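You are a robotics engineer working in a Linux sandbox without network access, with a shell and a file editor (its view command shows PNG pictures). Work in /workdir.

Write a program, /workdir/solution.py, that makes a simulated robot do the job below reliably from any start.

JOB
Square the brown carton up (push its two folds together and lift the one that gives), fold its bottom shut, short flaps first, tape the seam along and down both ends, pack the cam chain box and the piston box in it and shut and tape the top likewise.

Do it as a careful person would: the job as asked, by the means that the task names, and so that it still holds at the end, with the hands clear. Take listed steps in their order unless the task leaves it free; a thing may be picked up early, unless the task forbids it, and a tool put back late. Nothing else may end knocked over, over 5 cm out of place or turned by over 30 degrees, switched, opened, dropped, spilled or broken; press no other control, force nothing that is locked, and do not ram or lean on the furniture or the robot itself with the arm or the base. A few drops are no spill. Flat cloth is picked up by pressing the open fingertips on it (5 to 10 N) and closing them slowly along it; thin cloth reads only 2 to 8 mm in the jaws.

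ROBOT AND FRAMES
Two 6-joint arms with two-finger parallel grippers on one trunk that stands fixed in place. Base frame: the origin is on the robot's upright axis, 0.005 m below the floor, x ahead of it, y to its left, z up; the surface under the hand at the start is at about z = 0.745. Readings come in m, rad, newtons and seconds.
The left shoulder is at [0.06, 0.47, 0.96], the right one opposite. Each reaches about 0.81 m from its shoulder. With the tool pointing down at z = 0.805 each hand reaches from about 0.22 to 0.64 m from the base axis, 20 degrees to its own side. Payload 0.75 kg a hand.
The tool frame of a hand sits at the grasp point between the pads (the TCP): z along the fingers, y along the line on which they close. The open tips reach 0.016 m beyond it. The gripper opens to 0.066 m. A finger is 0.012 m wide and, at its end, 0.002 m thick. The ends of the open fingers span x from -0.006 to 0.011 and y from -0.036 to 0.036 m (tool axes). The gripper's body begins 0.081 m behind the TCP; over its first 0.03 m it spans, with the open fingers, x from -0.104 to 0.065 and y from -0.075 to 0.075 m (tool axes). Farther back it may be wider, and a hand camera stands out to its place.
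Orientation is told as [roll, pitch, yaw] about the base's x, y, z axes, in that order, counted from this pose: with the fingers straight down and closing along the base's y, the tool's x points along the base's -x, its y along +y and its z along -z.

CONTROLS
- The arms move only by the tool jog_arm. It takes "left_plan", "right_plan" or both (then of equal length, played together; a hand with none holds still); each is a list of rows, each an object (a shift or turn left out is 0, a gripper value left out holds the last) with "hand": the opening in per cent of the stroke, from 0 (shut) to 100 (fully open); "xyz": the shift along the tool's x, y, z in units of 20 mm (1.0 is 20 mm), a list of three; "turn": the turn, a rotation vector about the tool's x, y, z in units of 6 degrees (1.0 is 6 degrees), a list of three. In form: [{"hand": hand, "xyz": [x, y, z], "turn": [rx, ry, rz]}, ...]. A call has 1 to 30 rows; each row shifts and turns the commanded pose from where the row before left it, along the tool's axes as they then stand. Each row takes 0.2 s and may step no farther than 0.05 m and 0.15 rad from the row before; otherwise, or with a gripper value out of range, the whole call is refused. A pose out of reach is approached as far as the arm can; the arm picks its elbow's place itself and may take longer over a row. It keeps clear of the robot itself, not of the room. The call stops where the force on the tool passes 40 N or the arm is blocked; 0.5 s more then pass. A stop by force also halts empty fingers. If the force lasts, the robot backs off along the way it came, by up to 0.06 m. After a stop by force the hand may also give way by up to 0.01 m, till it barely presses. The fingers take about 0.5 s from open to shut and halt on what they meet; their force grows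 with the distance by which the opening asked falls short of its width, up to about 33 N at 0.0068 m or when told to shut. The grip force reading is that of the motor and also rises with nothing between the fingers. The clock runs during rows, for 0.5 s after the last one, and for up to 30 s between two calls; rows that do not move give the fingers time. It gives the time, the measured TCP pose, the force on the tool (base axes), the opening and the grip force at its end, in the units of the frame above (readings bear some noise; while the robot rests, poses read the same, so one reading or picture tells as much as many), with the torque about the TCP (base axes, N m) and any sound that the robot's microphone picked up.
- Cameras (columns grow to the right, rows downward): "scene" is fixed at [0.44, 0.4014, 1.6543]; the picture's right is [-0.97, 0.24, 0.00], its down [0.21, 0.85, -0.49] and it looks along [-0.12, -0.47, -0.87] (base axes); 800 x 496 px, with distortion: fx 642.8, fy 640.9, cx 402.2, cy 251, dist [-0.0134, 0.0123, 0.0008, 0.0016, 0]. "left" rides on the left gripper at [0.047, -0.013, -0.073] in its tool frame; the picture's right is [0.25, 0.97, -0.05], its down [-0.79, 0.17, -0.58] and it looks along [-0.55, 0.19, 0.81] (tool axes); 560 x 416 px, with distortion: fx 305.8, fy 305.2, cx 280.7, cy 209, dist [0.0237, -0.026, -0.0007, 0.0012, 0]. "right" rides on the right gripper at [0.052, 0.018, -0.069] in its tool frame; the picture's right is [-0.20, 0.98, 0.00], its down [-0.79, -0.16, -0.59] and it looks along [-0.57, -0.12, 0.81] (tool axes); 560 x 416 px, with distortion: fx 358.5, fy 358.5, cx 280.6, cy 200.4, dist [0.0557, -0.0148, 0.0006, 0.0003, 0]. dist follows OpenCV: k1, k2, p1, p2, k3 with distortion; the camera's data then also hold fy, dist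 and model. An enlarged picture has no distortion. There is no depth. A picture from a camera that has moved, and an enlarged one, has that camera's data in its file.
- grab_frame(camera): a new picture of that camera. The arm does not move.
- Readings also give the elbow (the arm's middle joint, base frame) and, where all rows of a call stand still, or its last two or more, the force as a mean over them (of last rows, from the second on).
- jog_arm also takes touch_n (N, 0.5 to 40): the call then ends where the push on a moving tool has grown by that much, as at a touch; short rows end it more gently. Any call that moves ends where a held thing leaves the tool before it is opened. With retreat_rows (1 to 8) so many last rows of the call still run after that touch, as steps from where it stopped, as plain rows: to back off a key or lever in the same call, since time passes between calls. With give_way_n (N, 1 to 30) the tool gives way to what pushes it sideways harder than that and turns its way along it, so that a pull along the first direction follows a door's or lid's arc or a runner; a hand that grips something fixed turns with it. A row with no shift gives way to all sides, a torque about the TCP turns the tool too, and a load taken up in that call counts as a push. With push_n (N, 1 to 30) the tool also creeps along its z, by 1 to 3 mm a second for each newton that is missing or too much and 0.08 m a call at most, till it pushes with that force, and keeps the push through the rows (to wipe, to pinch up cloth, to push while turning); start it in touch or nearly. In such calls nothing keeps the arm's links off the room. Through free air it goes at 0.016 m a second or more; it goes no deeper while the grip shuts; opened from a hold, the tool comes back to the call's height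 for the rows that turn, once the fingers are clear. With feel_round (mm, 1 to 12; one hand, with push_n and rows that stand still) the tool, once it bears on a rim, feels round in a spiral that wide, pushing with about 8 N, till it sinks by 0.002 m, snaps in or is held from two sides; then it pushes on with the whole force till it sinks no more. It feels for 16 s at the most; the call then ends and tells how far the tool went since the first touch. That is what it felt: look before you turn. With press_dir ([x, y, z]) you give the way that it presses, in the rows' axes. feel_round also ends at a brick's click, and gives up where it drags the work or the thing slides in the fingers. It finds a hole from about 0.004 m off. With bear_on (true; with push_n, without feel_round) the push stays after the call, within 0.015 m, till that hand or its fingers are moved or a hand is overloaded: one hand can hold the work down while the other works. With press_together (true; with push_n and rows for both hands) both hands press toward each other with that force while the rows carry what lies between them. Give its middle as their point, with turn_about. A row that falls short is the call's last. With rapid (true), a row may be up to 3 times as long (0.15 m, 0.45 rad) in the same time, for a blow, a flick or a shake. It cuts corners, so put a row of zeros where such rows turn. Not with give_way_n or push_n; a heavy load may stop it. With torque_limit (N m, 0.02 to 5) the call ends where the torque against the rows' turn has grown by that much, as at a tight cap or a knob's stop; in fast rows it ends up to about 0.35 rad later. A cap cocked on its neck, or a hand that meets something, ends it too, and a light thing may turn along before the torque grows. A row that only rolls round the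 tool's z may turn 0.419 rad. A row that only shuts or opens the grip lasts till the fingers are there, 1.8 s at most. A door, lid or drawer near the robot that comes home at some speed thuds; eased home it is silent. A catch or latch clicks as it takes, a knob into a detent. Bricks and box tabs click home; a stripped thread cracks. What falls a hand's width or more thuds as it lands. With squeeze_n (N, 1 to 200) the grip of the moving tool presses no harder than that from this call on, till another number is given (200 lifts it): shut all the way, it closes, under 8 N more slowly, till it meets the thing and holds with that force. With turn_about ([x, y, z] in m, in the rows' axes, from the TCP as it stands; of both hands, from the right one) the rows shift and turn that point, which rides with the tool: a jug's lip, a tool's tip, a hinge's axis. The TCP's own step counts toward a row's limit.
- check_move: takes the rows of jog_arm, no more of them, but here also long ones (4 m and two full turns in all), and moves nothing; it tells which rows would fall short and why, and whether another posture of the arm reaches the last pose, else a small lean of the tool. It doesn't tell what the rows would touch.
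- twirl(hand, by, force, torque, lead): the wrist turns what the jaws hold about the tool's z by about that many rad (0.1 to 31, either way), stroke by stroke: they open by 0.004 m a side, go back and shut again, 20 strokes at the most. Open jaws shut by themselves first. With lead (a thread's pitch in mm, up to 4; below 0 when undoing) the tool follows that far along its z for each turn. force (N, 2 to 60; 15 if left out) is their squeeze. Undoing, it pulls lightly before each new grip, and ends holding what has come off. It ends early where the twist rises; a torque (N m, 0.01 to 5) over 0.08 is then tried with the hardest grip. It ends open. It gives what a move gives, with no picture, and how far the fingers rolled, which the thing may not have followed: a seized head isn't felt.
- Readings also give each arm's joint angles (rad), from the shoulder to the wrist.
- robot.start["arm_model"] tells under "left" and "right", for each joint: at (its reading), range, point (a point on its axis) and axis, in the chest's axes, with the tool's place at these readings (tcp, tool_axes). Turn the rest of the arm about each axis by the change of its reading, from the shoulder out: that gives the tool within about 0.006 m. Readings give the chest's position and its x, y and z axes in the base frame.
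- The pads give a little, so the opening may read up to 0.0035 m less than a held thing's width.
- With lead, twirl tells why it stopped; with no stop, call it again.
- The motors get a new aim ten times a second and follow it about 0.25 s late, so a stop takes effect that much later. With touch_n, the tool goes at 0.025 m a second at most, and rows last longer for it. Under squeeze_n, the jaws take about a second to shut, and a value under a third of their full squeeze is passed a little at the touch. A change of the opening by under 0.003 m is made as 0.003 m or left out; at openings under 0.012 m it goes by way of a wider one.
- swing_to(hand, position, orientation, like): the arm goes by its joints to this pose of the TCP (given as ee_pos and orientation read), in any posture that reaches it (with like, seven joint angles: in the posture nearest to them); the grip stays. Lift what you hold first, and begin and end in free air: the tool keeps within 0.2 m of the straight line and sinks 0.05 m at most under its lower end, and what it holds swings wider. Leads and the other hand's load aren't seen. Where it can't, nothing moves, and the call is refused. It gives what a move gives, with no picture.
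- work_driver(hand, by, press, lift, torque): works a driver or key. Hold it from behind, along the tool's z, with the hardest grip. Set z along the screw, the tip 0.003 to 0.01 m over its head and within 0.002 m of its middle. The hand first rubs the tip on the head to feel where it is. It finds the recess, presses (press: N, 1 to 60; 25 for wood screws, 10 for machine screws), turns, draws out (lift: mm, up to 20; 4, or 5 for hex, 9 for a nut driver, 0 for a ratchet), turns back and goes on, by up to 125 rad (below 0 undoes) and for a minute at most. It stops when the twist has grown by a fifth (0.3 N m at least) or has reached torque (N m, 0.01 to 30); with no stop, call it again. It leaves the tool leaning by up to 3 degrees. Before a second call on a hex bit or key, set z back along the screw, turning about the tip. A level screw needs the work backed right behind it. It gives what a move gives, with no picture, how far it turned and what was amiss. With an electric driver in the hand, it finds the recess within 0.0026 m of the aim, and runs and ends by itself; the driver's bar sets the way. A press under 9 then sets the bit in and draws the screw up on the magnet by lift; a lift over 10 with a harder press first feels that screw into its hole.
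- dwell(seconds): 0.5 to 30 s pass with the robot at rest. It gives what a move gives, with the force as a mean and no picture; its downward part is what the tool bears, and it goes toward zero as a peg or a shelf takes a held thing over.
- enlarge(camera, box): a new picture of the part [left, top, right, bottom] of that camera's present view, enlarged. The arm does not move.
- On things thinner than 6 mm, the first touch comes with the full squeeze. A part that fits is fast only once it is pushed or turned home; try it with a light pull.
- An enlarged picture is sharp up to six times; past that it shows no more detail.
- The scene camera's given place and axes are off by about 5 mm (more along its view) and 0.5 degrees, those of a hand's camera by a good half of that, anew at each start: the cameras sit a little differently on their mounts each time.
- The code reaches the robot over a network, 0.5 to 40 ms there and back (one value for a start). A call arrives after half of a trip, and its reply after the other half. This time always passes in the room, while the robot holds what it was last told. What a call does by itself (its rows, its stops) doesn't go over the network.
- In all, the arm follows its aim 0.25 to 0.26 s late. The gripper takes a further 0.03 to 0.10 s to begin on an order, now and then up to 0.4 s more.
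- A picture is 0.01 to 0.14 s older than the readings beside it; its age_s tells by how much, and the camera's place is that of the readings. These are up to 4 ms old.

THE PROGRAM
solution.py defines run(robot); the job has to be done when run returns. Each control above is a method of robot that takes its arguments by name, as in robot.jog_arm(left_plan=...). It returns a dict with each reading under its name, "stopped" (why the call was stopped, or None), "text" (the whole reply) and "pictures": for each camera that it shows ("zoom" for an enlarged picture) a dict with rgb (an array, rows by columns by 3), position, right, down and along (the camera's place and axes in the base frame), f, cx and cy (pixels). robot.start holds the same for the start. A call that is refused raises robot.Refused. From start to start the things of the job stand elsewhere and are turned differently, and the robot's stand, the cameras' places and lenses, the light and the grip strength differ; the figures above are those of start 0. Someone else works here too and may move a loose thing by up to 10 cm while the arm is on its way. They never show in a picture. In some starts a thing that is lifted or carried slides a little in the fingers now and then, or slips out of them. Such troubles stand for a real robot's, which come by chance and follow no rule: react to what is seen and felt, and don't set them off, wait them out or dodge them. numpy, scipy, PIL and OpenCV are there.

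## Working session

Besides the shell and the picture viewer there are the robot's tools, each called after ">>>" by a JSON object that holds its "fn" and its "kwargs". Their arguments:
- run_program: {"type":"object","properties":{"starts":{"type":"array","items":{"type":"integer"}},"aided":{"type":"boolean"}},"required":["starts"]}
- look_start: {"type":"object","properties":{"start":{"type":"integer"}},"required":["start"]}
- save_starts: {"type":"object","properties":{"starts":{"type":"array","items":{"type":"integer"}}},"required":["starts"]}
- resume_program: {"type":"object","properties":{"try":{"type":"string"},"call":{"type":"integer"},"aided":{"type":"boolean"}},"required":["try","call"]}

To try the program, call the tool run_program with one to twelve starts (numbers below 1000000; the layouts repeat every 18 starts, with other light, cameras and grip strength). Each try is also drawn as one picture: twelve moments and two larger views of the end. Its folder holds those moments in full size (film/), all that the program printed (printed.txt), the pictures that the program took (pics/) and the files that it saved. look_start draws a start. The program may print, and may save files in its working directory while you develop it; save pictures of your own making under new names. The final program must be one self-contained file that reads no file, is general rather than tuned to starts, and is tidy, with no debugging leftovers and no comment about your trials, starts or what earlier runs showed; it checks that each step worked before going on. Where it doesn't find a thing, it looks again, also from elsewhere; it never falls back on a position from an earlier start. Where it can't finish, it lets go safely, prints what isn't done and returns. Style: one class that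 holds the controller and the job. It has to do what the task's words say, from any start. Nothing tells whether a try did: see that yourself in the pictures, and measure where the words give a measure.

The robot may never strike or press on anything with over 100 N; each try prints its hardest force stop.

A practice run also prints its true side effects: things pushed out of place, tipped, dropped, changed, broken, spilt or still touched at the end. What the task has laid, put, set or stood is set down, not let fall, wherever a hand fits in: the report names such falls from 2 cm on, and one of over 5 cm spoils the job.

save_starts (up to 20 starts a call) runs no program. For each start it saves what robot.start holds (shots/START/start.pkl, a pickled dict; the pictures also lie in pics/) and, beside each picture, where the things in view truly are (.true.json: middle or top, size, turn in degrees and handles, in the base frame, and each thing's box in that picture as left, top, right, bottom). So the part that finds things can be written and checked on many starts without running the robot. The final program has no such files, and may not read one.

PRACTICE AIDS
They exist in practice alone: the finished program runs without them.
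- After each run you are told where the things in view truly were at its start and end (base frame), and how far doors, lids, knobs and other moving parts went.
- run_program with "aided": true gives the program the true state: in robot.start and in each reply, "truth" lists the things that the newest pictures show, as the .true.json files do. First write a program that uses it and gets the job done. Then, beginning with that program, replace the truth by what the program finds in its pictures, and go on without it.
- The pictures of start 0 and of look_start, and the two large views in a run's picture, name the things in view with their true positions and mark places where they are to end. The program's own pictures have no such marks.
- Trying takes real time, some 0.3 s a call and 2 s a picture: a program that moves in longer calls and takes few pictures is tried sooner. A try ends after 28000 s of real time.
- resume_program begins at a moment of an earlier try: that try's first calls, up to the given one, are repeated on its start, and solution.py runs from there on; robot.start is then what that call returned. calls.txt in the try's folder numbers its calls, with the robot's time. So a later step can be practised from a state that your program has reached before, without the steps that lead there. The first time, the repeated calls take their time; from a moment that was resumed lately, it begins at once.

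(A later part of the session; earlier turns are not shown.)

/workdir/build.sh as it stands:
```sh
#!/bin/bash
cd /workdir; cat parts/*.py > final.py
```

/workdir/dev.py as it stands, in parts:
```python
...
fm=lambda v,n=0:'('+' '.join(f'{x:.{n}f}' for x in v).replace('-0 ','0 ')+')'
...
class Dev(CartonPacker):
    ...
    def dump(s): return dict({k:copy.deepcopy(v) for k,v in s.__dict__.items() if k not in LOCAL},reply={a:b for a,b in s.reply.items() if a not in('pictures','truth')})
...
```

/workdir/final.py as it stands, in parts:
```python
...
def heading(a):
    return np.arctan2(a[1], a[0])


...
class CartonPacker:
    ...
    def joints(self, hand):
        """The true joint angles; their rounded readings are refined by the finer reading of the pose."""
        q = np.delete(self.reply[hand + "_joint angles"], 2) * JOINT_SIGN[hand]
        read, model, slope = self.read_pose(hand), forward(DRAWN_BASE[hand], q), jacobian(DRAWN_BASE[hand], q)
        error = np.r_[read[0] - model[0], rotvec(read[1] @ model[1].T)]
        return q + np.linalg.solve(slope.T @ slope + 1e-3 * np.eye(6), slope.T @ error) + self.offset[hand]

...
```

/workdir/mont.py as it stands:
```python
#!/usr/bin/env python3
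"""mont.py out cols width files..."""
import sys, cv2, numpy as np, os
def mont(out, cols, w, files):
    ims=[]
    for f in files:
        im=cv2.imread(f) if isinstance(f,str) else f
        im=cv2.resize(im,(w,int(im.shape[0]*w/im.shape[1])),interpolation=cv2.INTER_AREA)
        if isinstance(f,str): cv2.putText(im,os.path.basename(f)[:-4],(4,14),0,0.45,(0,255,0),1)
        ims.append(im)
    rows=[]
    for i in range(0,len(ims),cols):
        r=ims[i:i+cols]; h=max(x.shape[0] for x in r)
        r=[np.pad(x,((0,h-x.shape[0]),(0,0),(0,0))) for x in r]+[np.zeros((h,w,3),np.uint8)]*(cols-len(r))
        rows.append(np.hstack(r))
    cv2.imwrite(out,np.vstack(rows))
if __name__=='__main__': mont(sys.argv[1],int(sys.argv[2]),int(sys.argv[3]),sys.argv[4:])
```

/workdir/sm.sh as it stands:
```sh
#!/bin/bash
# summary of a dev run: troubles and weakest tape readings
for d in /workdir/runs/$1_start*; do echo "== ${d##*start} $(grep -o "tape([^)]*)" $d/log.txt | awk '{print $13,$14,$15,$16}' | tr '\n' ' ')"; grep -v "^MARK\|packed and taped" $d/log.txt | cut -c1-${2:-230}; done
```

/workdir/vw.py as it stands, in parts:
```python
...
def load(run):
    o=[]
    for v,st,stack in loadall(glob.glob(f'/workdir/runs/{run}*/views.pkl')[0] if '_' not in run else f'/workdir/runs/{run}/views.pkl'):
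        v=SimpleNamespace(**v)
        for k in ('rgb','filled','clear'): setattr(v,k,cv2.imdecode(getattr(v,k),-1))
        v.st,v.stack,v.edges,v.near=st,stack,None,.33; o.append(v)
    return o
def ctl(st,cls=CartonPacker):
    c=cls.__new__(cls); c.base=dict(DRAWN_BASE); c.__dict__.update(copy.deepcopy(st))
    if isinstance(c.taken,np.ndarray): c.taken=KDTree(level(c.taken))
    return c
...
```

>>> {"fn": "run_program", "kwargs": {"starts": [102,103,104,105,106,107,108,109,110,114,116,117], "aided": true}}

```text
start 102: the program ran to its end; ended at 1433 s after 713 calls; force stops 0; side effects: none; picture: runs/099_start102/film.png
truly, at the start (base frame, m): brown carton middle [0.467, -0.086, 0.747], turned -106.0 degrees; cam chain box middle [0.379, 0.217, 0.759], turned 36.0 degrees; brown carton inside top [0.424, -0.074, 0.833], turned -106.0 degrees; piston box middle [0.533, 0.221, 0.771], turned 130.0 degrees; brown carton left bottom flap middle [0.39, -0.027, 0.754], turned to 0.0 degrees (shut 90.0, open 0.0); brown carton front bottom flap middle [0.377, -0.06, 0.747], turned to 0.0 degrees (shut 90.0, open 0.0); brown carton back bottom flap middle [0.329, -0.223, 0.757], turned to 0.0 degrees (shut 90.0, open 0.0); brown carton left wall middle [0.477, -0.053, 0.754], turned to 2.0 degrees (shut 90.0, open 0.0); brown carton right bottom flap middle [0.322, -0.257, 0.75], turned to -0.0 degrees (shut 90.0, open 0.0); brown carton back wall middle [0.419, -0.249, 0.757], turned to 178.0 degrees (shut 90.0, open 0.0); brown carton right wall middle [0.409, -0.283, 0.75], turned to 2.0 degrees (shut 90.0, open 0.0); brown carton left top flap middle [0.563, -0.078, 0.754], turned to 0.0 degrees (shut 90.0, open 0.0); brown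 carton front top flap middle [0.557, -0.113, 0.747], turned to 0.0 degrees (shut 90.0, open 0.0); brown carton back top flap middle [0.509, -0.276, 0.757], turned to 0.0 degrees (shut 90.0, open 0.0); brown carton right top flap middle [0.495, -0.308, 0.75], turned to -0.0 degrees (shut 90.0, open 0.0)
truly, at the end (base frame, m): brown carton middle [0.467, -0.012, 0.797], turned -49.0 degrees; red tape gun middle [0.504, -0.469, 0.774], turned -1.0 degrees
truly, parts that move: brown carton left bottom flap turns from 90 (shut) to 0 (open) degrees: 0 at the start, 0 to 151.2 on the way, 89.7 at the end; brown carton front bottom flap turns from 90 (shut) to 0 (open) degrees: 0 at the start, 0 to 90.3 on the way, 90 at the end; brown carton back bottom flap turns from 90 (shut) to 0 (open) degrees: 0 at the start, 0 to 90.3 on the way, 90 at the end; brown carton left wall turns from 90 (shut) to 0 (open) degrees: 2 at the start, 2 to 132.3 on the way, 87.8 at the end; brown carton right bottom flap turns from 90 (shut) to 0 (open) degrees: -0 at the start, -0 to 147.8 on the way, 89.7 at the end; brown carton back wall turns from 90 (shut) to 0 (open) degrees: 178 at the start, 47.7 to 178 on the way, 92.2 at the end; brown carton right wall turns from 90 (shut) to 0 (open) degrees: 2 at the start, 2 to 132.3 on the way, 87.8 at the end; brown carton left top flap turns from 90 (shut) to 0 (open) degrees: 0 at the start, 0 to 153.9 on the way, 94 at the end

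start 103: the program ran to its end; ended at 1371 s after 696 calls; force stops 0; side effects: none; picture: runs/099_start103/film.png
truly, at the start (base frame, m): brown carton middle [0.37, -0.101, 0.746], turned -62.0 degrees; cam chain box middle [0.327, 0.134, 0.757], turned -176.0 degrees; brown carton inside top [0.331, -0.121, 0.832], turned -62.0 degrees; piston box middle [0.442, 0.165, 0.769], turned 172.0 degrees; brown carton back wall middle [0.45, -0.251, 0.755], turned to 178.0 degrees (shut 90.0, open 0.0); brown carton front bottom flap middle [0.287, -0.145, 0.746], turned to 0.0 degrees (shut 90.0, open 0.0); brown carton back bottom flap middle [0.367, -0.295, 0.755], turned to 0.0 degrees (shut 90.0, open 0.0); brown carton left wall middle [0.353, -0.07, 0.753], turned to 2.0 degrees (shut 90.0, open 0.0); brown carton left bottom flap middle [0.274, -0.112, 0.753], turned to 0.0 degrees (shut 90.0, open 0.0); brown carton front top flap middle [0.453, -0.057, 0.746], turned to 0.0 degrees (shut 90.0, open 0.0); brown carton back top flap middle [0.533, -0.207, 0.755], turned to 0.0 degrees (shut 90.0, open 0.0); brown carton left top flap middle [0.433, -0.027, 0.753], turned to 0.0 degrees (shut 90.0, open 0.0); red tape gun middle [0.531, -0.483, 0.773], turned 21.0 degrees
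truly, at the end (base frame, m): brown carton middle [0.456, -0.017, 0.796], turned -48.0 degrees; cam chain box middle [0.328, 0.403, 0.757], turned 166.0 degrees; brown carton inside top [0.392, -0.076, 0.752], turned -48.0 degrees; piston box middle [0.522, 0.249, 0.769], turned 179.0 degrees; brown carton right top flap middle [0.476, -0.168, 0.886], turned to -0.0 degrees (shut 90.0, open 0.0); brown carton back top flap middle [0.332, -0.138, 0.89], turned to 1.0 degrees (shut 90.0, open 0.0); brown carton right wall middle [0.476, -0.168, 0.796], turned to 87.9 degrees (shut 90.0, open 0.0); brown carton front top flap middle [0.454, -0.018, 0.89], turned to 2.4 degrees (shut 90.0, open 0.0); blue towel tub middle [0.598, 0.447, 0.774], turned -90.0 degrees; brown carton back wall middle [0.332, -0.139, 0.796], turned to 92.1 degrees (shut 90.0, open 0.0); yellow towel middle [0.625, 0.444, 0.774], its own corners [[0.589, 0.441, 0.749], [0.526, 0.372, 0.769], [0.575, 0.391, 0.774], [0.693, 0.578, 0.809]], 24% lying open; brown carton right bottom flap middle [0.446, -0.137, 0.749], turned to 89.9 degrees (shut 90.0, open 0.0); brown carton left top flap middle [0.311, 0.012, 0.886], turned to 0.0 degrees (shut 90.0, open 0.0); red tape gun middle [0.532, -0.478, 0.773], turned 21.0 degrees; brown carton back bottom flap middle [0.364, -0.11, 0.746], turned to 90.2 degrees (shut 90.0, open 0.0); brown carton front bottom flap middle [0.424, -0.046, 0.746], turned to 90.1 degrees (shut 90.0, open 0.0)
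truly, parts that move: brown carton back wall turns from 90 (shut) to 0 (open) degrees: 178 at the start, 48.9 to 178 on the way, 92.1 at the end; brown carton front bottom flap turns from 90 (shut) to 0 (open) degrees: 0 at the start, 0 to 90.3 on the way, 90.1 at the end; brown carton back bottom flap turns from 90 (shut) to 0 (open) degrees: 0 at the start, 0 to 90.3 on the way, 90.2 at the end; brown carton left wall turns from 90 (shut) to 0 (open) degrees: 2 at the start, 2 to 131.1 on the way, 87.9 at the end; brown carton left bottom flap turns from 90 (shut) to 0 (open) degrees: 0 at the start, 0 to 150.3 on the way, 89.9 at the end; brown carton front top flap turns from 90 (shut) to 0 (open) degrees: 0 at the start, 0 to 16 on the way, 2.4 at the end; brown carton back top flap turns from 90 (shut) to 0 (open) degrees: 0 at the start, -2.5 to 1.3 on the way, 1 at the end; brown carton left top flap turns from 90 (shut) to 0 (open) degrees: 0 at the start, 0 to 0 on the way, 0 at the end

start 104: the program ran to its end; ended at 1510 s after 773 calls; force stops 0; side effects: none; picture: runs/099_start104/film.png
truly, at the start (base frame, m): brown carton middle [0.39, -0.14, 0.749], turned -87.0 degrees; cam chain box middle [0.37, 0.198, 0.761], turned -102.0 degrees; brown carton inside top [0.346, -0.142, 0.836], turned -87.0 degrees; piston box middle [0.479, 0.224, 0.773], turned -32.0 degrees; brown carton back wall middle [0.398, -0.31, 0.759], turned to 178.0 degrees (shut 90.0, open 0.0); brown carton back bottom flap middle [0.305, -0.314, 0.759], turned to 0.0 degrees (shut 90.0, open 0.0); brown carton right wall middle [0.4, -0.345, 0.752], turned to 2.0 degrees (shut 90.0, open 0.0); brown carton back top flap middle [0.492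, -0.306, 0.759], turned to 0.0 degrees (shut 90.0, open 0.0); brown carton right bottom flap middle [0.31, -0.349, 0.752], turned to -0.0 degrees (shut 90.0, open 0.0); brown carton left wall middle [0.389, -0.105, 0.756], turned to 2.0 degrees (shut 90.0, open 0.0); brown carton right top flap middle [0.49, -0.341, 0.752], turned to -0.0 degrees (shut 90.0, open 0.0); brown carton front bottom flap middle [0.297, -0.145, 0.749], turned to 0.0 degrees (shut 90.0, open 0.0); brown carton front top flap middle [0.484, -0.136, 0.749], turned to 0.0 degrees (shut 90.0, open 0.0); brown carton left bottom flap middle [0.299, -0.109, 0.756], turned to 0.0 degrees (shut 90.0, open 0.0); brown carton left top flap middle [0.479, -0.101, 0.756], turned to 0.0 degrees (shut 90.0, open 0.0); red tape gun middle [0.438, -0.503, 0.776], turned -14.0 degrees
truly, at the end (base frame, m): brown carton middle [0.462, -0.009, 0.8], turned -48.0 degrees; red tape gun middle [0.442, -0.504, 0.776], turned -15.0 degrees; blue work t-shirt middle [0.591, -0.744, 0.792], its own corners (two of the hem, then the upper outer ends) [[0.542, -0.839, 0.749], [0.563, -0.809, 0.749], [0.624, -0.843, 0.777], [0.611, -0.841, 0.751]], the middle of its top edge [0.617, -0.687, 0.825], 12% lying open
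truly, parts that move: brown carton back wall turns from 90 (shut) to 0 (open) degrees: 178 at the start, 47.2 to 178 on the way, 92 at the end; brown carton back bottom flap turns from 90 (shut) to 0 (open) degrees: 0 at the start, 0 to 90.3 on the way, 90 at the end; brown carton right wall turns from 90 (shut) to 0 (open) degrees: 2 at the start, 2 to 132.9 on the way, 88 at the end; brown carton back top flap turns from 90 (shut) to 0 (open) degrees: 0 at the start, -2.6 to 90.3 on the way, 90.2 at the end; brown carton right bottom flap turns from 90 (shut) to 0 (open) degrees: -0 at the start, -0 to 148 on the way, 89.7 at the end; brown carton left wall turns from 90 (shut) to 0 (open) degrees: 2 at the start, 2 to 132.8 on the way, 88 at the end; brown carton right top flap turns from 90 (shut) to 0 (open) degrees: -0 at the start, -0 to 146.1 on the way, 90.7 at the end; brown carton front bottom flap turns from 90 (shut) to 0 (open) degrees: 0 at the start, 0 to 90.3 on the way, 90 at the end

start 105: the program ran to its end; ended at 1559 s after 791 calls; force stops 0; side effects: none; picture: runs/099_start105/film.png
truly, at the start (base frame, m): brown carton middle [0.433, -0.11, 0.735], turned -84.0 degrees; cam chain box middle [0.446, 0.224, 0.747], turned 14.0 degrees; brown carton inside top [0.388, -0.115, 0.822], turned -84.0 degrees; piston box middle [0.571, 0.158, 0.758], turned 150.0 degrees; brown carton left bottom flap middle [0.34, -0.084, 0.742], turned to 0.0 degrees (shut 90.0, open 0.0); brown carton front bottom flap middle [0.339, -0.119, 0.735], turned to 0.0 degrees (shut 90.0, open 0.0); brown carton left wall middle [0.429, -0.075, 0.742], turned to 2.0 degrees (shut 90.0, open 0.0); brown carton back bottom flap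 middle [0.356, -0.289, 0.745], turned to 0.0 degrees (shut 90.0, open 0.0); brown carton back wall middle [0.449, -0.28, 0.745], turned to 178.0 degrees (shut 90.0, open 0.0); brown carton left top flap middle [0.519, -0.067, 0.742], turned to 0.0 degrees (shut 90.0, open 0.0); brown carton front top flap middle [0.526, -0.101, 0.735], turned to 0.0 degrees (shut 90.0, open 0.0); brown carton back top flap middle [0.543, -0.27, 0.745], turned to 0.0 degrees (shut 90.0, open 0.0)
truly, at the end (base frame, m): brown carton middle [0.469, -0.014, 0.786], turned -49.0 degrees; blue work t-shirt middle [0.539, -0.748, 0.779], its own corners (two of the hem, then the upper outer ends) [[0.477, -0.835, 0.735], [0.502, -0.808, 0.735], [0.558, -0.851, 0.764], [0.544, -0.847, 0.737]], the middle of its top edge [0.573, -0.696, 0.812], 12% lying open; red tape gun middle [0.508, -0.488, 0.763], turned 8.0 degrees
truly, parts that move: brown carton left bottom flap turns from 90 (shut) to 0 (open) degrees: 0 at the start, 0 to 151.1 on the way, 89.7 at the end; brown carton front bottom flap turns from 90 (shut) to 0 (open) degrees: 0 at the start, 0 to 90.3 on the way, 90 at the end; brown carton left wall turns from 90 (shut) to 0 (open) degrees: 2 at the start, 2 to 133.1 on the way, 87.9 at the end; brown carton back bottom flap turns from 90 (shut) to 0 (open) degrees: 0 at the start, 0 to 90.3 on the way, 90 at the end; brown carton back wall turns from 90 (shut) to 0 (open) degrees: 178 at the start, 47 to 178 on the way, 92.1 at the end; brown carton left top flap turns from 90 (shut) to 0 (open) degrees: 0 at the start, 0 to 153 on the way, 93.4 at the end; brown carton front top flap turns from 90 (shut) to 0 (open) degrees: 0 at the start, 0 to 90.3 on the way, 90.3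 at the end; brown carton back top flap turns from 90 (shut) to 0 (open) degrees: 0 at the start, -2.4 to 90.3 on the way, 90.2 at the end

start 106: the program ran to its end; ended at 1515 s after 769 calls; force stops 0; side effects: none; picture: runs/099_start106/film.png
truly, at the start (base frame, m): brown carton middle [0.411, -0.143, 0.75], turned -78.0 degrees; cam chain box middle [0.353, 0.13, 0.761], turned 103.0 degrees; brown carton inside top [0.368, -0.152, 0.837], turned -78.0 degrees; piston box middle [0.489, 0.237, 0.773], turned 22.0 degrees; brown carton left bottom flap middle [0.316, -0.128, 0.757], turned to 0.0 degrees (shut 90.0, open 0.0); brown carton front bottom flap middle [0.32, -0.163, 0.75], turned to 0.0 degrees (shut 90.0, open 0.0); brown carton left wall middle [0.404, -0.108, 0.757], turned to 2.0 degrees (shut 90.0, open 0.0); brown carton back bottom flap middle [0.356, -0.329, 0.76], turned to 0.0 degrees (shut 90.0, open 0.0); brown carton back wall middle [0.448, -0.309, 0.76], turned to 178.0 degrees (shut 90.0, open 0.0); brown carton right bottom flap middle [0.368, -0.362, 0.753], turned to -0.0 degrees (shut 90.0, open 0.0); brown carton left top flap middle [0.491, -0.089, 0.757], turned to 0.0 degrees (shut 90.0, open 0.0); brown carton front top flap middle [0.503, -0.122, 0.75], turned to 0.0 degrees (shut 90.0, open 0.0); brown carton right wall middle [0.455, -0.343, 0.753], turned to 2.0 degrees (shut 90.0, open 0.0); brown carton back top flap middle [0.539, -0.288, 0.76], turned to 0.0 degrees (shut 90.0, open 0.0); brown carton right top flap middle [0.543, -0.323, 0.753], turned to -0.0 degrees (shut 90.0, open 0.0)
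truly, at the end (base frame, m): brown carton middle [0.465, -0.019, 0.801], turned -50.0 degrees; red tape gun middle [0.474, -0.515, 0.777], turned -25.0 degrees; blue work t-shirt middle [0.496, -0.763, 0.793], its own corners (two of the hem, then the upper outer ends) [[0.431, -0.848, 0.75], [0.456, -0.821, 0.75], [0.514, -0.865, 0.778], [0.499, -0.861, 0.752]], the middle of its top edge [0.534, -0.708, 0.821], 13% lying open
truly, parts that move: brown carton left bottom flap turns from 90 (shut) to 0 (open) degrees: 0 at the start, 0 to 149.3 on the way, 89.7 at the end; brown carton front bottom flap turns from 90 (shut) to 0 (open) degrees: 0 at the start, 0 to 90.3 on the way, 90 at the end; brown carton left wall turns from 90 (shut) to 0 (open) degrees: 2 at the start, 2 to 132.7 on the way, 87.9 at the end; brown carton back bottom flap turns from 90 (shut) to 0 (open) degrees: 0 at the start, 0 to 90.3 on the way, 90 at the end; brown carton back wall turns from 90 (shut) to 0 (open) degrees: 178 at the start, 47.3 to 178 on the way, 92.1 at the end; brown carton right bottom flap turns from 90 (shut) to 0 (open) degrees: -0 at the start, -0 to 147.4 on the way, 89.7 at the end; brown carton left top flap turns from 90 (shut) to 0 (open) degrees: 0 at the start, 0 to 151.4 on the way, 92.4 at the end; brown carton front top flap turns from 90 (shut) to 0 (open) degrees: 0 at the start, 0 to 90.2 on the way, 90.2 at the end

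start 107: the program ran to its end; ended at 1532 s after 790 calls; force stops 0; side effects: none; picture: runs/099_start107/film.png
truly, at the start (base frame, m): brown carton middle [0.446, -0.138, 0.732], turned -94.0 degrees; cam chain box middle [0.485, 0.074, 0.743], turned -92.0 degrees; brown carton inside top [0.402, -0.134, 0.818], turned -94.0 degrees; piston box middle [0.594, 0.092, 0.755], turned 120.0 degrees; brown carton front bottom flap middle [0.353, -0.13, 0.732], turned to 0.0 degrees (shut 90.0, open 0.0); brown carton left bottom flap middle [0.359, -0.096, 0.739], turned to 0.0 degrees (shut 90.0, open 0.0); brown carton back bottom flap middle [0.34, -0.3, 0.742], turned to 0.0 degrees (shut 90.0, open 0.0); brown carton left wall middle [0.449, -0.103, 0.739], turned to 2.0 degrees (shut 90.0, open 0.0); brown carton back wall middle [0.433, -0.307, 0.742], turned to 178.0 degrees (shut 90.0, open 0.0); brown carton front top flap middle [0.54, -0.145, 0.732], turned to 0.0 degrees (shut 90.0, open 0.0); brown carton left top flap middle [0.539, -0.11, 0.739], turned to 0.0 degrees (shut 90.0, open 0.0); brown carton back top flap middle [0.527, -0.314, 0.742], turned to 0.0 degrees (shut 90.0, open 0.0); red tape gun middle [0.399, -0.57, 0.759], turned 6.0 degrees
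truly, at the end (base frame, m): brown carton middle [0.462, -0.012, 0.782], turned -50.0 degrees; red tape gun middle [0.412, -0.567, 0.759], turned 7.0 degrees
truly, parts that move: brown carton front bottom flap turns from 90 (shut) to 0 (open) degrees: 0 at the start, 0 to 90.3 on the way, 90 at the end; brown carton left bottom flap turns from 90 (shut) to 0 (open) degrees: 0 at the start, 0 to 151.3 on the way, 89.7 at the end; brown carton back bottom flap turns from 90 (shut) to 0 (open) degrees: 0 at the start, 0 to 90.3 on the way, 90 at the end; brown carton left wall turns from 90 (shut) to 0 (open) degrees: 2 at the start, 2 to 132.4 on the way, 87.9 at the end; brown carton back wall turns from 90 (shut) to 0 (open) degrees: 178 at the start, 47.6 to 178 on the way, 92.1 at the end; brown carton front top flap turns from 90 (shut) to 0 (open) degrees: 0 at the start, -0.5 to 90.3 on the way, 90.3 at the end; brown carton left top flap turns from 90 (shut) to 0 (open) degrees: 0 at the start, 0 to 153.2 on the way, 93.5 at the end; brown carton back top flap turns from 90 (shut) to 0 (open) degrees: 0 at the start, -3 to 90.3 on the way, 90.2 at the end

start 108: the program ran to its end; ended at 1541 s after 790 calls; force stops 0; side effects: none; picture: runs/099_start108/film.png
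truly, at the start (base frame, m): brown carton middle [0.364, -0.133, 0.747], turned -97.0 degrees; cam chain box middle [0.354, 0.149, 0.759], turned -94.0 degrees; brown carton inside top [0.32, -0.128, 0.834], turned -97.0 degrees; piston box middle [0.491, 0.141, 0.77], turned 86.0 degrees; brown carton back wall middle [0.345, -0.302, 0.757], turned to 178.0 degrees (shut 90.0, open 0.0); brown carton back top flap middle [0.438, -0.313, 0.757], turned to 0.0 degrees (shut 90.0, open 0.0); brown carton left wall middle [0.368, -0.098, 0.754], turned to 2.0 degrees (shut 90.0, open 0.0); brown carton back bottom flap middle [0.251, -0.291, 0.757], turned to 0.0 degrees (shut 90.0, open 0.0); brown carton front top flap middle [0.458, -0.144, 0.747], turned to 0.0 degrees (shut 90.0, open 0.0); brown carton left top flap middle [0.458, -0.108, 0.754], turned to 0.0 degrees (shut 90.0, open 0.0); brown carton front bottom flap middle [0.271, -0.122, 0.747], turned to 0.0 degrees (shut 90.0, open 0.0); brown carton left bottom flap middle [0.279, -0.087, 0.754], turned to 0.0 degrees (shut 90.0, open 0.0); carton leaflet middle [0.67, -0.22, 0.878], turned -119.0 degrees; blue towel tub middle [0.65, 0.373, 0.777], turned -100.0 degrees; red tape gun middle [0.394, -0.51, 0.774], turned 25.0 degrees; yellow towel middle [0.677, 0.367, 0.776], its own corners [[0.634, 0.369, 0.75], [0.565, 0.315, 0.769], [0.719, 0.255, 0.75], [0.778, 0.484, 0.789]], 27% lying open
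truly, at the end (base frame, m): brown carton middle [0.415, -0.027, 0.798], turned -52.0 degrees; red tape gun middle [0.4, -0.504, 0.774], turned 24.0 degrees; blue work t-shirt middle [0.473, -0.783, 0.791], its own corners (two of the hem, then the upper outer ends) [[0.414, -0.872, 0.747], [0.437, -0.844, 0.747], [0.495, -0.885, 0.776], [0.481, -0.882, 0.749]], the middle of its top edge [0.504, -0.729, 0.824], 12% lying open
truly, parts that move: brown carton back wall turns from 90 (shut) to 0 (open) degrees: 178 at the start, 47.4 to 178 on the way, 92.1 at the end; brown carton back top flap turns from 90 (shut) to 0 (open) degrees: 0 at the start, -2.6 to 90.3 on the way, 90.2 at the end; brown carton left wall turns from 90 (shut) to 0 (open) degrees: 2 at the start, 2 to 132.6 on the way, 87.9 at the end; brown carton back bottom flap turns from 90 (shut) to 0 (open) degrees: 0 at the start, 0 to 90.3 on the way, 90 at the end; brown carton front top flap turns from 90 (shut) to 0 (open) degrees: 0 at the start, -0.2 to 90.3 on the way, 90.3 at the end; brown carton left top flap turns from 90 (shut) to 0 (open) degrees: 0 at the start, 0 to 151.9 on the way, 92.7 at the end; brown carton front bottom flap turns from 90 (shut) to 0 (open) degrees: 0 at the start, 0 to 90.3 on the way, 90 at the end; brown carton left bottom flap turns from 90 (shut) to 0 (open) degrees: 0 at the start, 0 to 149.9 on the way, 89.7 at the end

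start 109: the program ran to its end; ended at 1550 s after 780 calls; force stops 0; side effects: none; picture: runs/099_start109/film.png
truly, at the start (base frame, m): brown carton middle [0.497, -0.258, 0.749], turned -125.0 degrees; cam chain box middle [0.376, 0.102, 0.76], turned 91.0 degrees; brown carton inside top [0.461, -0.232, 0.835], turned -125.0 degrees; piston box middle [0.536, 0.017, 0.772], turned 150.0 degrees; brown carton left bottom flap middle [0.444, -0.177, 0.755], turned to 0.0 degrees (shut 90.0, open 0.0); brown carton back wall middle [0.398, -0.397, 0.758], turned to 178.0 degrees (shut 90.0, open 0.0); brown carton front bottom flap middle [0.42, -0.204, 0.749], turned to 0.0 degrees (shut 90.0, open 0.0); brown carton back bottom flap middle [0.322, -0.342, 0.758], turned to 0.0 degrees (shut 90.0, open 0.0); brown carton back top flap middle [0.475, -0.451, 0.758], turned to 0.0 degrees (shut 90.0, open 0.0); brown carton left wall middle [0.517, -0.23, 0.755], turned to 2.0 degrees (shut 90.0, open 0.0); brown carton front top flap middle [0.573, -0.313, 0.749], turned to 0.0 degrees (shut 90.0, open 0.0); brown carton left top flap middle [0.591, -0.282, 0.755], turned to 0.0 degrees (shut 90.0, open 0.0); carton leaflet middle [0.78, -0.328, 0.879], turned -108.0 degrees; blue towel tub middle [0.709, 0.214, 0.779], turned -98.0 degrees
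truly, at the end (base frame, m): brown carton middle [0.464, -0.014, 0.799], turned -49.0 degrees; red tape gun middle [0.447, -0.696, 0.776], turned 27.0 degrees
truly, parts that move: brown carton left bottom flap turns from 90 (shut) to 0 (open) degrees: 0 at the start, 0 to 148.3 on the way, 89.7 at the end; brown carton back wall turns from 90 (shut) to 0 (open) degrees: 178 at the start, 47.7 to 178 on the way, 92.1 at the end; brown carton front bottom flap turns from 90 (shut) to 0 (open) degrees: 0 at the start, 0 to 90.3 on the way, 90 at the end; brown carton back bottom flap turns from 90 (shut) to 0 (open) degrees: 0 at the start, 0 to 90.3 on the way, 90 at the end; brown carton back top flap turns from 90 (shut) to 0 (open) degrees: 0 at the start, -2.3 to 90.3 on the way, 90.2 at the end; brown carton left wall turns from 90 (shut) to 0 (open) degrees: 2 at the start, 2 to 132.3 on the way, 87.9 at the end; brown carton front top flap turns from 90 (shut) to 0 (open) degrees: 0 at the start, 0 to 90.3 on the way, 90.3 at the end; brown carton left top flap turns from 90 (shut) to 0 (open) degrees: 0 at the start, 0 to 152.2 on the way, 92.9 at the end

start 110: the program ran to its end; ended at 1489 s after 748 calls; force stops 0; side effects: none; picture: runs/099_start110/film.png
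truly, at the start (base frame, m): brown carton middle [0.295, -0.158, 0.742], turned -87.0 degrees; cam chain box middle [0.333, 0.177, 0.754], turned -95.0 degrees; brown carton inside top [0.251, -0.161, 0.829], turned -87.0 degrees; piston box middle [0.463, 0.18, 0.765], turned -123.0 degrees; brown carton back top flap middle [0.398, -0.323, 0.752], turned to 0.0 degrees (shut 90.0, open 0.0); brown carton back wall middle [0.305, -0.328, 0.752], turned to 178.0 degrees (shut 90.0, open 0.0); brown carton front top flap middle [0.389, -0.153, 0.742], turned to 0.0 degrees (shut 90.0, open 0.0); brown carton left top flap middle [0.383, -0.118, 0.749], turned to 0.0 degrees (shut 90.0, open 0.0); red tape gun middle [0.464, -0.524, 0.769], turned 9.0 degrees; brown carton left wall middle [0.293, -0.123, 0.749], turned to 2.0 degrees (shut 90.0, open 0.0); brown carton back bottom flap middle [0.211, -0.333, 0.752], turned to 0.0 degrees (shut 90.0, open 0.0); carton leaflet middle [0.682, -0.117, 0.873], turned -84.0 degrees; brown carton left bottom flap middle [0.204, -0.128, 0.749], turned to 0.0 degrees (shut 90.0, open 0.0); brown carton front bottom flap middle [0.202, -0.163, 0.742], turned to 0.0 degrees (shut 90.0, open 0.0)
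truly, at the end (base frame, m): brown carton middle [0.448, -0.019, 0.793], turned -50.0 degrees; red tape gun middle [0.463, -0.528, 0.769], turned 8.0 degrees; blue work t-shirt middle [0.533, -0.749, 0.786], its own corners (two of the hem, then the upper outer ends) [[0.486, -0.845, 0.742], [0.506, -0.814, 0.742], [0.568, -0.848, 0.771], [0.554, -0.846, 0.744]], the middle of its top edge [0.558, -0.692, 0.819], 12% lying open
truly, parts that move: brown carton back top flap turns from 90 (shut) to 0 (open) degrees: 0 at the start, -1.8 to 90.3 on the way, 90.2 at the end; brown carton back wall turns from 90 (shut) to 0 (open) degrees: 178 at the start, 49.3 to 178 on the way, 92.2 at the end; brown carton front top flap turns from 90 (shut) to 0 (open) degrees: 0 at the start, -0.4 to 90.3 on the way, 90.3 at the end; brown carton left top flap turns from 90 (shut) to 0 (open) degrees: 0 at the start, 0 to 154.2 on the way, 94.1 at the end; brown carton left wall turns from 90 (shut) to 0 (open) degrees: 2 at the start, 2 to 130.7 on the way, 87.8 at the end; brown carton back bottom flap turns from 90 (shut) to 0 (open) degrees: 0 at the start, 0 to 90.3 on the way, 90 at the end; brown carton left bottom flap turns from 90 (shut) to 0 (open) degrees: 0 at the start, 0 to 150.4 on the way, 89.7 at the end; brown carton front bottom flap turns from 90 (shut) to 0 (open) degrees: 0 at the start, 0 to 90.3 on the way, 90 at the end

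start 114: the program ran to its end; ended at 1487 s after 751 calls; force stops 0; side effects: none; picture: runs/099_start114/film.png
truly, at the start (base frame, m): brown carton middle [0.392, -0.082, 0.745], turned -64.0 degrees; cam chain box middle [0.279, 0.212, 0.757], turned -91.0 degrees; brown carton inside top [0.352, -0.101, 0.831], turned -64.0 degrees; piston box middle [0.379, 0.214, 0.769], turned 114.0 degrees; brown carton front bottom flap middle [0.307, -0.123, 0.745], turned to 0.0 degrees (shut 90.0, open 0.0); brown carton back wall middle [0.467, -0.234, 0.754], turned to 178.0 degrees (shut 90.0, open 0.0); brown carton back bottom flap middle [0.382, -0.276, 0.754], turned to 0.0 degrees (shut 90.0, open 0.0); brown carton left bottom flap middle [0.295, -0.09, 0.752], turned to 0.0 degrees (shut 90.0, open 0.0); brown carton left wall middle [0.376, -0.05, 0.752], turned to 2.0 degrees (shut 90.0, open 0.0); brown carton right bottom flap middle [0.401, -0.305, 0.748], turned to -0.0 degrees (shut 90.0, open 0.0); brown carton right wall middle [0.482, -0.266, 0.748], turned to 2.0 degrees (shut 90.0, open 0.0); brown carton front top flap middle [0.476, -0.04, 0.745], turned to 0.0 degrees (shut 90.0, open 0.0); brown carton back top flap middle [0.551, -0.193, 0.754], turned to 0.0 degrees (shut 90.0, open 0.0); brown carton left top flap middle [0.457, -0.011, 0.752], turned to 0.0 degrees (shut 90.0, open 0.0); brown carton right top flap middle [0.563, -0.226, 0.748], turned to -0.0 degrees (shut 90.0, open 0.0); carton leaflet middle [0.751, -0.053, 0.876], turned -77.0 degrees
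truly, at the end (base frame, m): brown carton middle [0.464, -0.012, 0.795], turned -49.0 degrees; red tape gun middle [0.47, -0.508, 0.772], turned 7.0 degrees; yellow towel middle [0.537, 0.454, 0.775], its own corners [[0.5, 0.445, 0.748], [0.448, 0.373, 0.766], [0.556, 0.338, 0.802], [0.598, 0.571, 0.762]], 26% lying open; blue towel tub middle [0.514, 0.451, 0.771], turned -85.0 degrees
truly, parts that move: brown carton front bottom flap turns from 90 (shut) to 0 (open) degrees: 0 at the start, 0 to 90.3 on the way, 90 at the end; brown carton back wall turns from 90 (shut) to 0 (open) degrees: 178 at the start, 48.4 to 178 on the way, 91.9 at the end; brown carton back bottom flap turns from 90 (shut) to 0 (open) degrees: 0 at the start, 0 to 90.3 on the way, 90 at the end; brown carton left bottom flap turns from 90 (shut) to 0 (open) degrees: 0 at the start, 0 to 149.4 on the way, 89.7 at the end; brown carton left wall turns from 90 (shut) to 0 (open) degrees: 2 at the start, 2 to 131.6 on the way, 88.1 at the end; brown carton right bottom flap turns from 90 (shut) to 0 (open) degrees: -0 at the start, -0 to 145 on the way, 89.7 at the end; brown carton right wall turns from 90 (shut) to 0 (open) degrees: 2 at the start, 2 to 131.6 on the way, 88.1 at the end; brown carton front top flap turns from 90 (shut) to 0 (open) degrees: 0 at the start, 0 to 90.3 on the way, 90.3 at the end

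start 116: the program ran to its end; ended at 1543 s after 792 calls; force stops 0; side effects: none; picture: runs/099_start116/film.png
truly, at the start (base frame, m): brown carton middle [0.419, -0.091, 0.752], turned -81.0 degrees; cam chain box middle [0.359, 0.222, 0.763], turned -66.0 degrees; brown carton inside top [0.374, -0.098, 0.838], turned -81.0 degrees; piston box middle [0.459, 0.171, 0.774], turned 125.0 degrees; brown carton left bottom flap middle [0.324, -0.071, 0.758], turned to 0.0 degrees (shut 90.0, open 0.0); brown carton front bottom flap middle [0.326, -0.106, 0.752], turned to 0.0 degrees (shut 90.0, open 0.0); brown carton left wall middle [0.413, -0.056, 0.758], turned to 2.0 degrees (shut 90.0, open 0.0); brown carton back bottom flap middle [0.353, -0.274, 0.761], turned to 0.0 degrees (shut 90.0, open 0.0); brown carton back wall middle [0.445, -0.259, 0.761], turned to 178.0 degrees (shut 90.0, open 0.0); brown carton right bottom flap middle [0.362, -0.308, 0.755], turned to -0.0 degrees (shut 90.0, open 0.0); brown carton left top flap middle [0.502, -0.042, 0.758], turned to 0.0 degrees (shut 90.0, open 0.0); brown carton front top flap middle [0.511, -0.076, 0.752], turned to 0.0 degrees (shut 90.0, open 0.0); brown carton right wall middle [0.451, -0.294, 0.755], turned to 2.0 degrees (shut 90.0, open 0.0); brown carton back top flap middle [0.538, -0.244, 0.761], turned to 0.0 degrees (shut 90.0, open 0.0); brown carton right top flap middle [0.54, -0.279, 0.755], turned to -0.0 degrees (shut 90.0, open 0.0)
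truly, at the end (base frame, m): brown carton middle [0.465, -0.008, 0.802], turned -48.0 degrees; red tape gun middle [0.495, -0.475, 0.779], turned 31.0 degrees; blue towel tub middle [0.558, 0.457, 0.782], turned -85.0 degrees
truly, parts that move: brown carton left bottom flap turns from 90 (shut) to 0 (open) degrees: 0 at the start, 0 to 148 on the way, 89.7 at the end; brown carton front bottom flap turns from 90 (shut) to 0 (open) degrees: 0 at the start, 0 to 90.3 on the way, 90 at the end; brown carton left wall turns from 90 (shut) to 0 (open) degrees: 2 at the start, 2 to 132.7 on the way, 87.8 at the end; brown carton back bottom flap turns from 90 (shut) to 0 (open) degrees: 0 at the start, 0 to 90.3 on the way, 90 at the end; brown carton back wall turns from 90 (shut) to 0 (open) degrees: 178 at the start, 47.3 to 178 on the way, 92.2 at the end; brown carton right bottom flap turns from 90 (shut) to 0 (open) degrees: -0 at the start, -0 to 147.6 on the way, 89.7 at the end; brown carton left top flap turns from 90 (shut) to 0 (open) degrees: 0 at the start, 0 to 150.9 on the way, 92 at the end; brown carton front top flap turns from 90 (shut) to 0 (open) degrees: 0 at the start, 0 to 90.3 on the way, 90.3 at the end

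start 117: the program ran to its end; ended at 1502 s after 747 calls; force stops 0; side effects: none; picture: runs/099_start117/film.png
truly, at the start (base frame, m): brown carton middle [0.443, -0.109, 0.743], turned -85.0 degrees; cam chain box middle [0.352, 0.145, 0.755], turned 153.0 degrees; brown carton inside top [0.398, -0.114, 0.83], turned -85.0 degrees; piston box middle [0.432, 0.219, 0.767], turned -69.0 degrees; brown carton left bottom flap middle [0.35, -0.083, 0.75], turned to 0.0 degrees (shut 90.0, open 0.0); brown carton left wall middle [0.439, -0.074, 0.75], turned to 2.0 degrees (shut 90.0, open 0.0); brown carton front bottom flap middle [0.349, -0.118, 0.743], turned to 0.0 degrees (shut 90.0, open 0.0); brown carton back bottom flap middle [0.365, -0.287, 0.753], turned to 0.0 degrees (shut 90.0, open 0.0); brown carton left top flap middle [0.529, -0.066, 0.75], turned to 0.0 degrees (shut 90.0, open 0.0); brown carton back wall middle [0.458, -0.279, 0.753], turned to 178.0 degrees (shut 90.0, open 0.0); brown carton front top flap middle [0.536, -0.101, 0.743], turned to 0.0 degrees (shut 90.0, open 0.0); brown carton back top flap middle [0.552, -0.27, 0.753], turned to 0.0 degrees (shut 90.0, open 0.0)
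truly, at the end (base frame, m): brown carton middle [0.461, -0.012, 0.794], turned -49.0 degrees
truly, parts that move: brown carton left bottom flap turns from 90 (shut) to 0 (open) degrees: 0 at the start, 0 to 149.5 on the way, 89.7 at the end; brown carton left wall turns from 90 (shut) to 0 (open) degrees: 2 at the start, 2 to 131.2 on the way, 87.9 at the end; brown carton front bottom flap turns from 90 (shut) to 0 (open) degrees: 0 at the start, 0 to 90.3 on the way, 90 at the end; brown carton back bottom flap turns from 90 (shut) to 0 (open) degrees: 0 at the start, 0 to 90.3 on the way, 90 at the end; brown carton left top flap turns from 90 (shut) to 0 (open) degrees: 0 at the start, 0 to 151.2 on the way, 92.3 at the end; brown carton back wall turns from 90 (shut) to 0 (open) degrees: 178 at the start, 48.8 to 178 on the way, 92.1 at the end; brown carton front top flap turns from 90 (shut) to 0 (open) degrees: 0 at the start, 0 to 90.3 on the way, 90.3 at the end; brown carton back top flap turns from 90 (shut) to 0 (open) degrees: 0 at the start, -1.3 to 90.3 on the way, 90.2 at the end
```

```bash
cd /workdir; ./sm.sh 099 260
```

```text
== 102 64 62 53 48) 64 63 52 48) 
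== 103 54 53 40 40) 
FAIL ['pack:1343', 'lay_in:1329', 'pick_box:1248', 'play:645']  cam52 cam65 cam92 cam92(-13 -3 1 2) cam93    l(0 1 -0)(5 0 1)N r(0 0 0)(-1 0 -2)N  
Trouble: a move was stopped (stopped in row 5 (left hand): the held thing left the tool; the commanded pose is now the measured one).
FAIL ['pack:1343', 'lay_in:1335', 'confirm:1108']  car89(-4 -2 2 1)(92 3 0 -1 0) cam51 cam64 cam94 cam94(-12 -3 1 1) cam93 SHORT:l:pick_box1248:posture:15:0.02 car79    l(2 0 -29)(1 -1 -10)N r(-1 1 1)(-17 -5 -8)N t[0 0 2 1] 
Trouble: the carton is no longer where it was.
FAIL ['pack:1343', 'lay_in:1329', 'pick_box:1236']  cam53 cam66 cam94 cam94(-13 -3 1 1)    l(0 -1 -1)(13 4 -0)N r(1 1 1)(-16 -3 -9)N  
Trouble: the cam chain box is out of reach.
FAIL ['park_box:1296', 'pick_box:1237', 'travel:775']  car90(-3 -1 2 1)(92 4 1 1 0) cam51 cam54 cam93 cam51 cam61 cam93 cam91(-13 -3 1 1)    l(-1 -1 -1)(14 4 -1)N r(-2 0 1)(-11 -4 -5)N  
Trouble: the left hand has no way to [0.26 0.42 0.83].
FAIL ['park_box:1296', 'pick_box:1237', 'travel:775']  car90(-3 -1 2 0)(93 2 0 1 0) cam52 cam61 cam92 cam92(-12 -3 1 1)    l(0 0 -1)(13 3 -2)N r(-2 -1 1)(-16 -6 -8)N  
Trouble: the left hand has no way to [0.26 0.42 0.83].
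FAIL ['park_box:1296', 'pick_box:1237', 'travel:775']  car88(-4 -2 2 1)(92 3 1 2 -0) cam52 cam62 cam92 cam92(-12 -3 1 1)    l(-1 1 -1)(12 4 -0)N r(-1 -1 1)(-16 -7 -8)N  
the left hand has no way to [0.26 0.42 0.83]
== 104 69 65 35 37) 70 63 44 40) 
FAIL ['park_box:1296', 'pick_box:1240', 'confirm:1108']  pis51 pis93 pis93 pis93(0 1 0 -1) pis91    l(0 0 1)(-11 8 3)N r(0 0 0)(2 -1 0)N  
Trouble: the piston box is no longer where it was.
== 105 94 94 40 44) 87 84 32 45) 
FAIL ['pack:1343', 'lay_in:1329', 'pick_box:1248', 'play:645']  cam48 cam67 cam87 cam48 cam67 cam87 cam87(3 1 0 0) cam82    l(0 0 -0)(9 -3 1)N r(0 0 0)(0 -1 -1)N  
Trouble: a move was stopped (stopped in row 5 (left hand): the held thing left the tool; the commanded pose is now the measured one).
== 106 62 60 39 40) 63 59 46 47) 
== 107 74 71 48 44) 71 70 54 52) 
== 108 73 73 35 38) 68 62 71 71) 
FAIL ['park_box:1296', 'pick_box:1248', 'play:645']  pis52 pis94 pis94 pis94(3 -2 0 -1) pis94    l(0 0 0)(1 0 -1)N r(0 0 -0)(-4 2 -7)N  
Trouble: a move was stopped (stopped in row 5 (left hand): the held thing left the tool; the commanded pose is now the measured one).
== 109 97 95 65 66) 91 93 65 61) 
== 110 39 37 24 23) 39 39 35 34) 
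== 114 78 75 56 56) 78 75 58 54) 
== 116 72 70 56 69) 73 69 68 63) 
== 117 64 62 55 52) 63 62 41 69) 
```

```bash
cd /workdir; cut -c1-250 runs/099_start103/log.txt | grep -n "survey\|setting\|SHORT" | cut -c1-260; python3 - <<'E'
from vw import *
g=open('runs/099_start103/views.pkl','rb'); S=[]
while True:
    try: v,st,stack=pickle.load(g)
    except EOFError: break
    if st['reply']['time_s']>1050: S.append((v,st,stack))
pickle.dump(S,open('/tmp/s103.pkl','wb'))
last=None
for i,(v,st,stack) in enumerate(S):
    c=ctl(st); t=st['reply']['time_s']
    if t!=last and ('confirm' in stack): print(i,t,stack[-7:-4],fm(c.goal['left']/D),fm((c.joints('left')-c.goal['left'])/D,1),fm(c.aim('left')[0]*1e3),'cam chain box' in c.blocks and fm(c.blocks['cam chain box'][0]*1e3)+str(round(heading(c.blocks['cam chain box'][1][:,0])/D)))
    last=t
print(fm(c.offset['left']/D,1),fm(st['gauge']*1e3),fm(c.blocks['cam chain box'][0]*1e3),heading(c.blocks['cam chain box'][1][:,0])/D)
E
awk '$2>1100 && $2<1260' runs/099_start103/calls.txt | awk '{printf "%s:%s:%s ", $1,$2,substr($4,1,3)}'
```

```text
1:MARK survey @176.6@ w2 b[0 0 0 0] t[0 0 0 0]  car90 car92(5 7 -1 1) gun88(10 10 -1 1) cam42 cam66 cam86(-1 5 0 1) pis43 pis42 pis42 pis26 pis25 pis24 pis27 pis43 pis46 pis61 pis89 pis91 pis36 pis40 pis43(-2 6 -1 1) lea95 x395 z743 16s  
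2:MARK setting @217.0@   pis60 pis93 pis92 pis92(-8 0 2 1) pis94  
3:MARK setting @257.1@   cam50 cam70 cam94 cam94(-6 -3 1 1) cam93  
21:FAIL ['pack:1343', 'lay_in:1335', 'confirm:1108']  car89(-4 -2 2 1)(92 3 0 -1 0) cam51 cam64 cam94 cam94(-12 -3 1 1) cam93 SHORT:l:pick_box1248:posture:15:0.02 car79    l(2 0 -29)(1 -1 -10)N r(-1 1 1)(-17 -5 -8)N t[0 0 2 1] 
8 1110.0 ['pack', 'lay_in', 'pick_box'] (-14 3 152 3 7 -4) (-0.1 -0.4 -0.2 2.1 0.7 -2.5) (317 410 793) (326 408 757)167
10 1127.7 ['<lambda>', 'pack', 'lay_in'] (-66 33 66 39 54 -35) (-0.0 2.9 -0.3 0.1 0.0 -0.2) (403 -37 991) False
16 1189.7 ['<lambda>', 'shift_carton', 'clamp_and_move'] (-60 22 117 33 -15 -26) (0.0 -0.1 0.3 1.1 0.1 -0.9) (296 4 869) (326 408 757)167
(2.0 -0.1 0.1 -2.9 2.4 -0.7) (5 7 -1) (321 407 757) 166.87946265462475
552:1100.5:dwe 553:1100.5:gra 554:1102.9:jog 555:1103.9:dwe 556:1103.9:gra 557:1103.9:gra 558:1107.0:jog 559:1108.7:jog 560:1110.0:jog 561:1110.0:gra 562:1110.1:gra 563:1111.2:jog 564:1111.9:jog 565:1113.2:jog 566:1115.9:jog 567:1116.8:jog 568:1123.7:jog 569:1126.8:jog 570:1127.7:swi 571:1127.7:gra 572:1127.7:gra 573:1128.2:gra 574:1129.7:dwe 575:1130.5:swi 576:1131.2:swi 577:1132.2:jog 578:1133.2:jog 579:1139.7:jog 580:1142.2:jog 581:1144.4:jog 582:1146.3:jog 583:1148.2:jog 584:1152.9:jog 585:1158.7:jog 586:1165.2:jog 587:1167.0:jog 588:1168.0:dwe 589:1168.0:gra 590:1174.2:jog 591:1175.2:dwe 592:1175.2:gra 593:1175.2:gra 594:1179.8:jog 595:1181.5:jog 596:1184.3:jog 597:1186.0:swi 598:1188.0:jog 599:1189.7:jog 600:1189.7:gra 601:1189.7:gra 602:1189.8:gra 603:1193.5:jog 604:1198.0:jog 605:1201.1:jog 606:1202.5:jog 607:1204.0:swi 608:1205.4:swi 609:1206.4:dwe 610:1206.4:gra 611:1209.8:jog 612:1210.8:dwe 613:1210.9:gra 614:1210.9:gra 615:1212.7:dwe 616:1215.4:jog 617:1216.5:dwe 618:1216.5:gra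 619:1222.6:jog 620:1228.4:jog 621:1229.4:dwe 622:1229.4:gra 623:1236.0:jog 624:1237.0:dwe 625:1237.0:gra 626:1239.4:jog 627:1240.4:dwe 628:1240.5:gra 629:1240.5:gra 630:1241.2:gra 631:1242.8:dwe 632:1243.5:swi 633:1244.3:swi 634:1247.4:jog 635:1253.2:jog 636:1259.7:jog 
```

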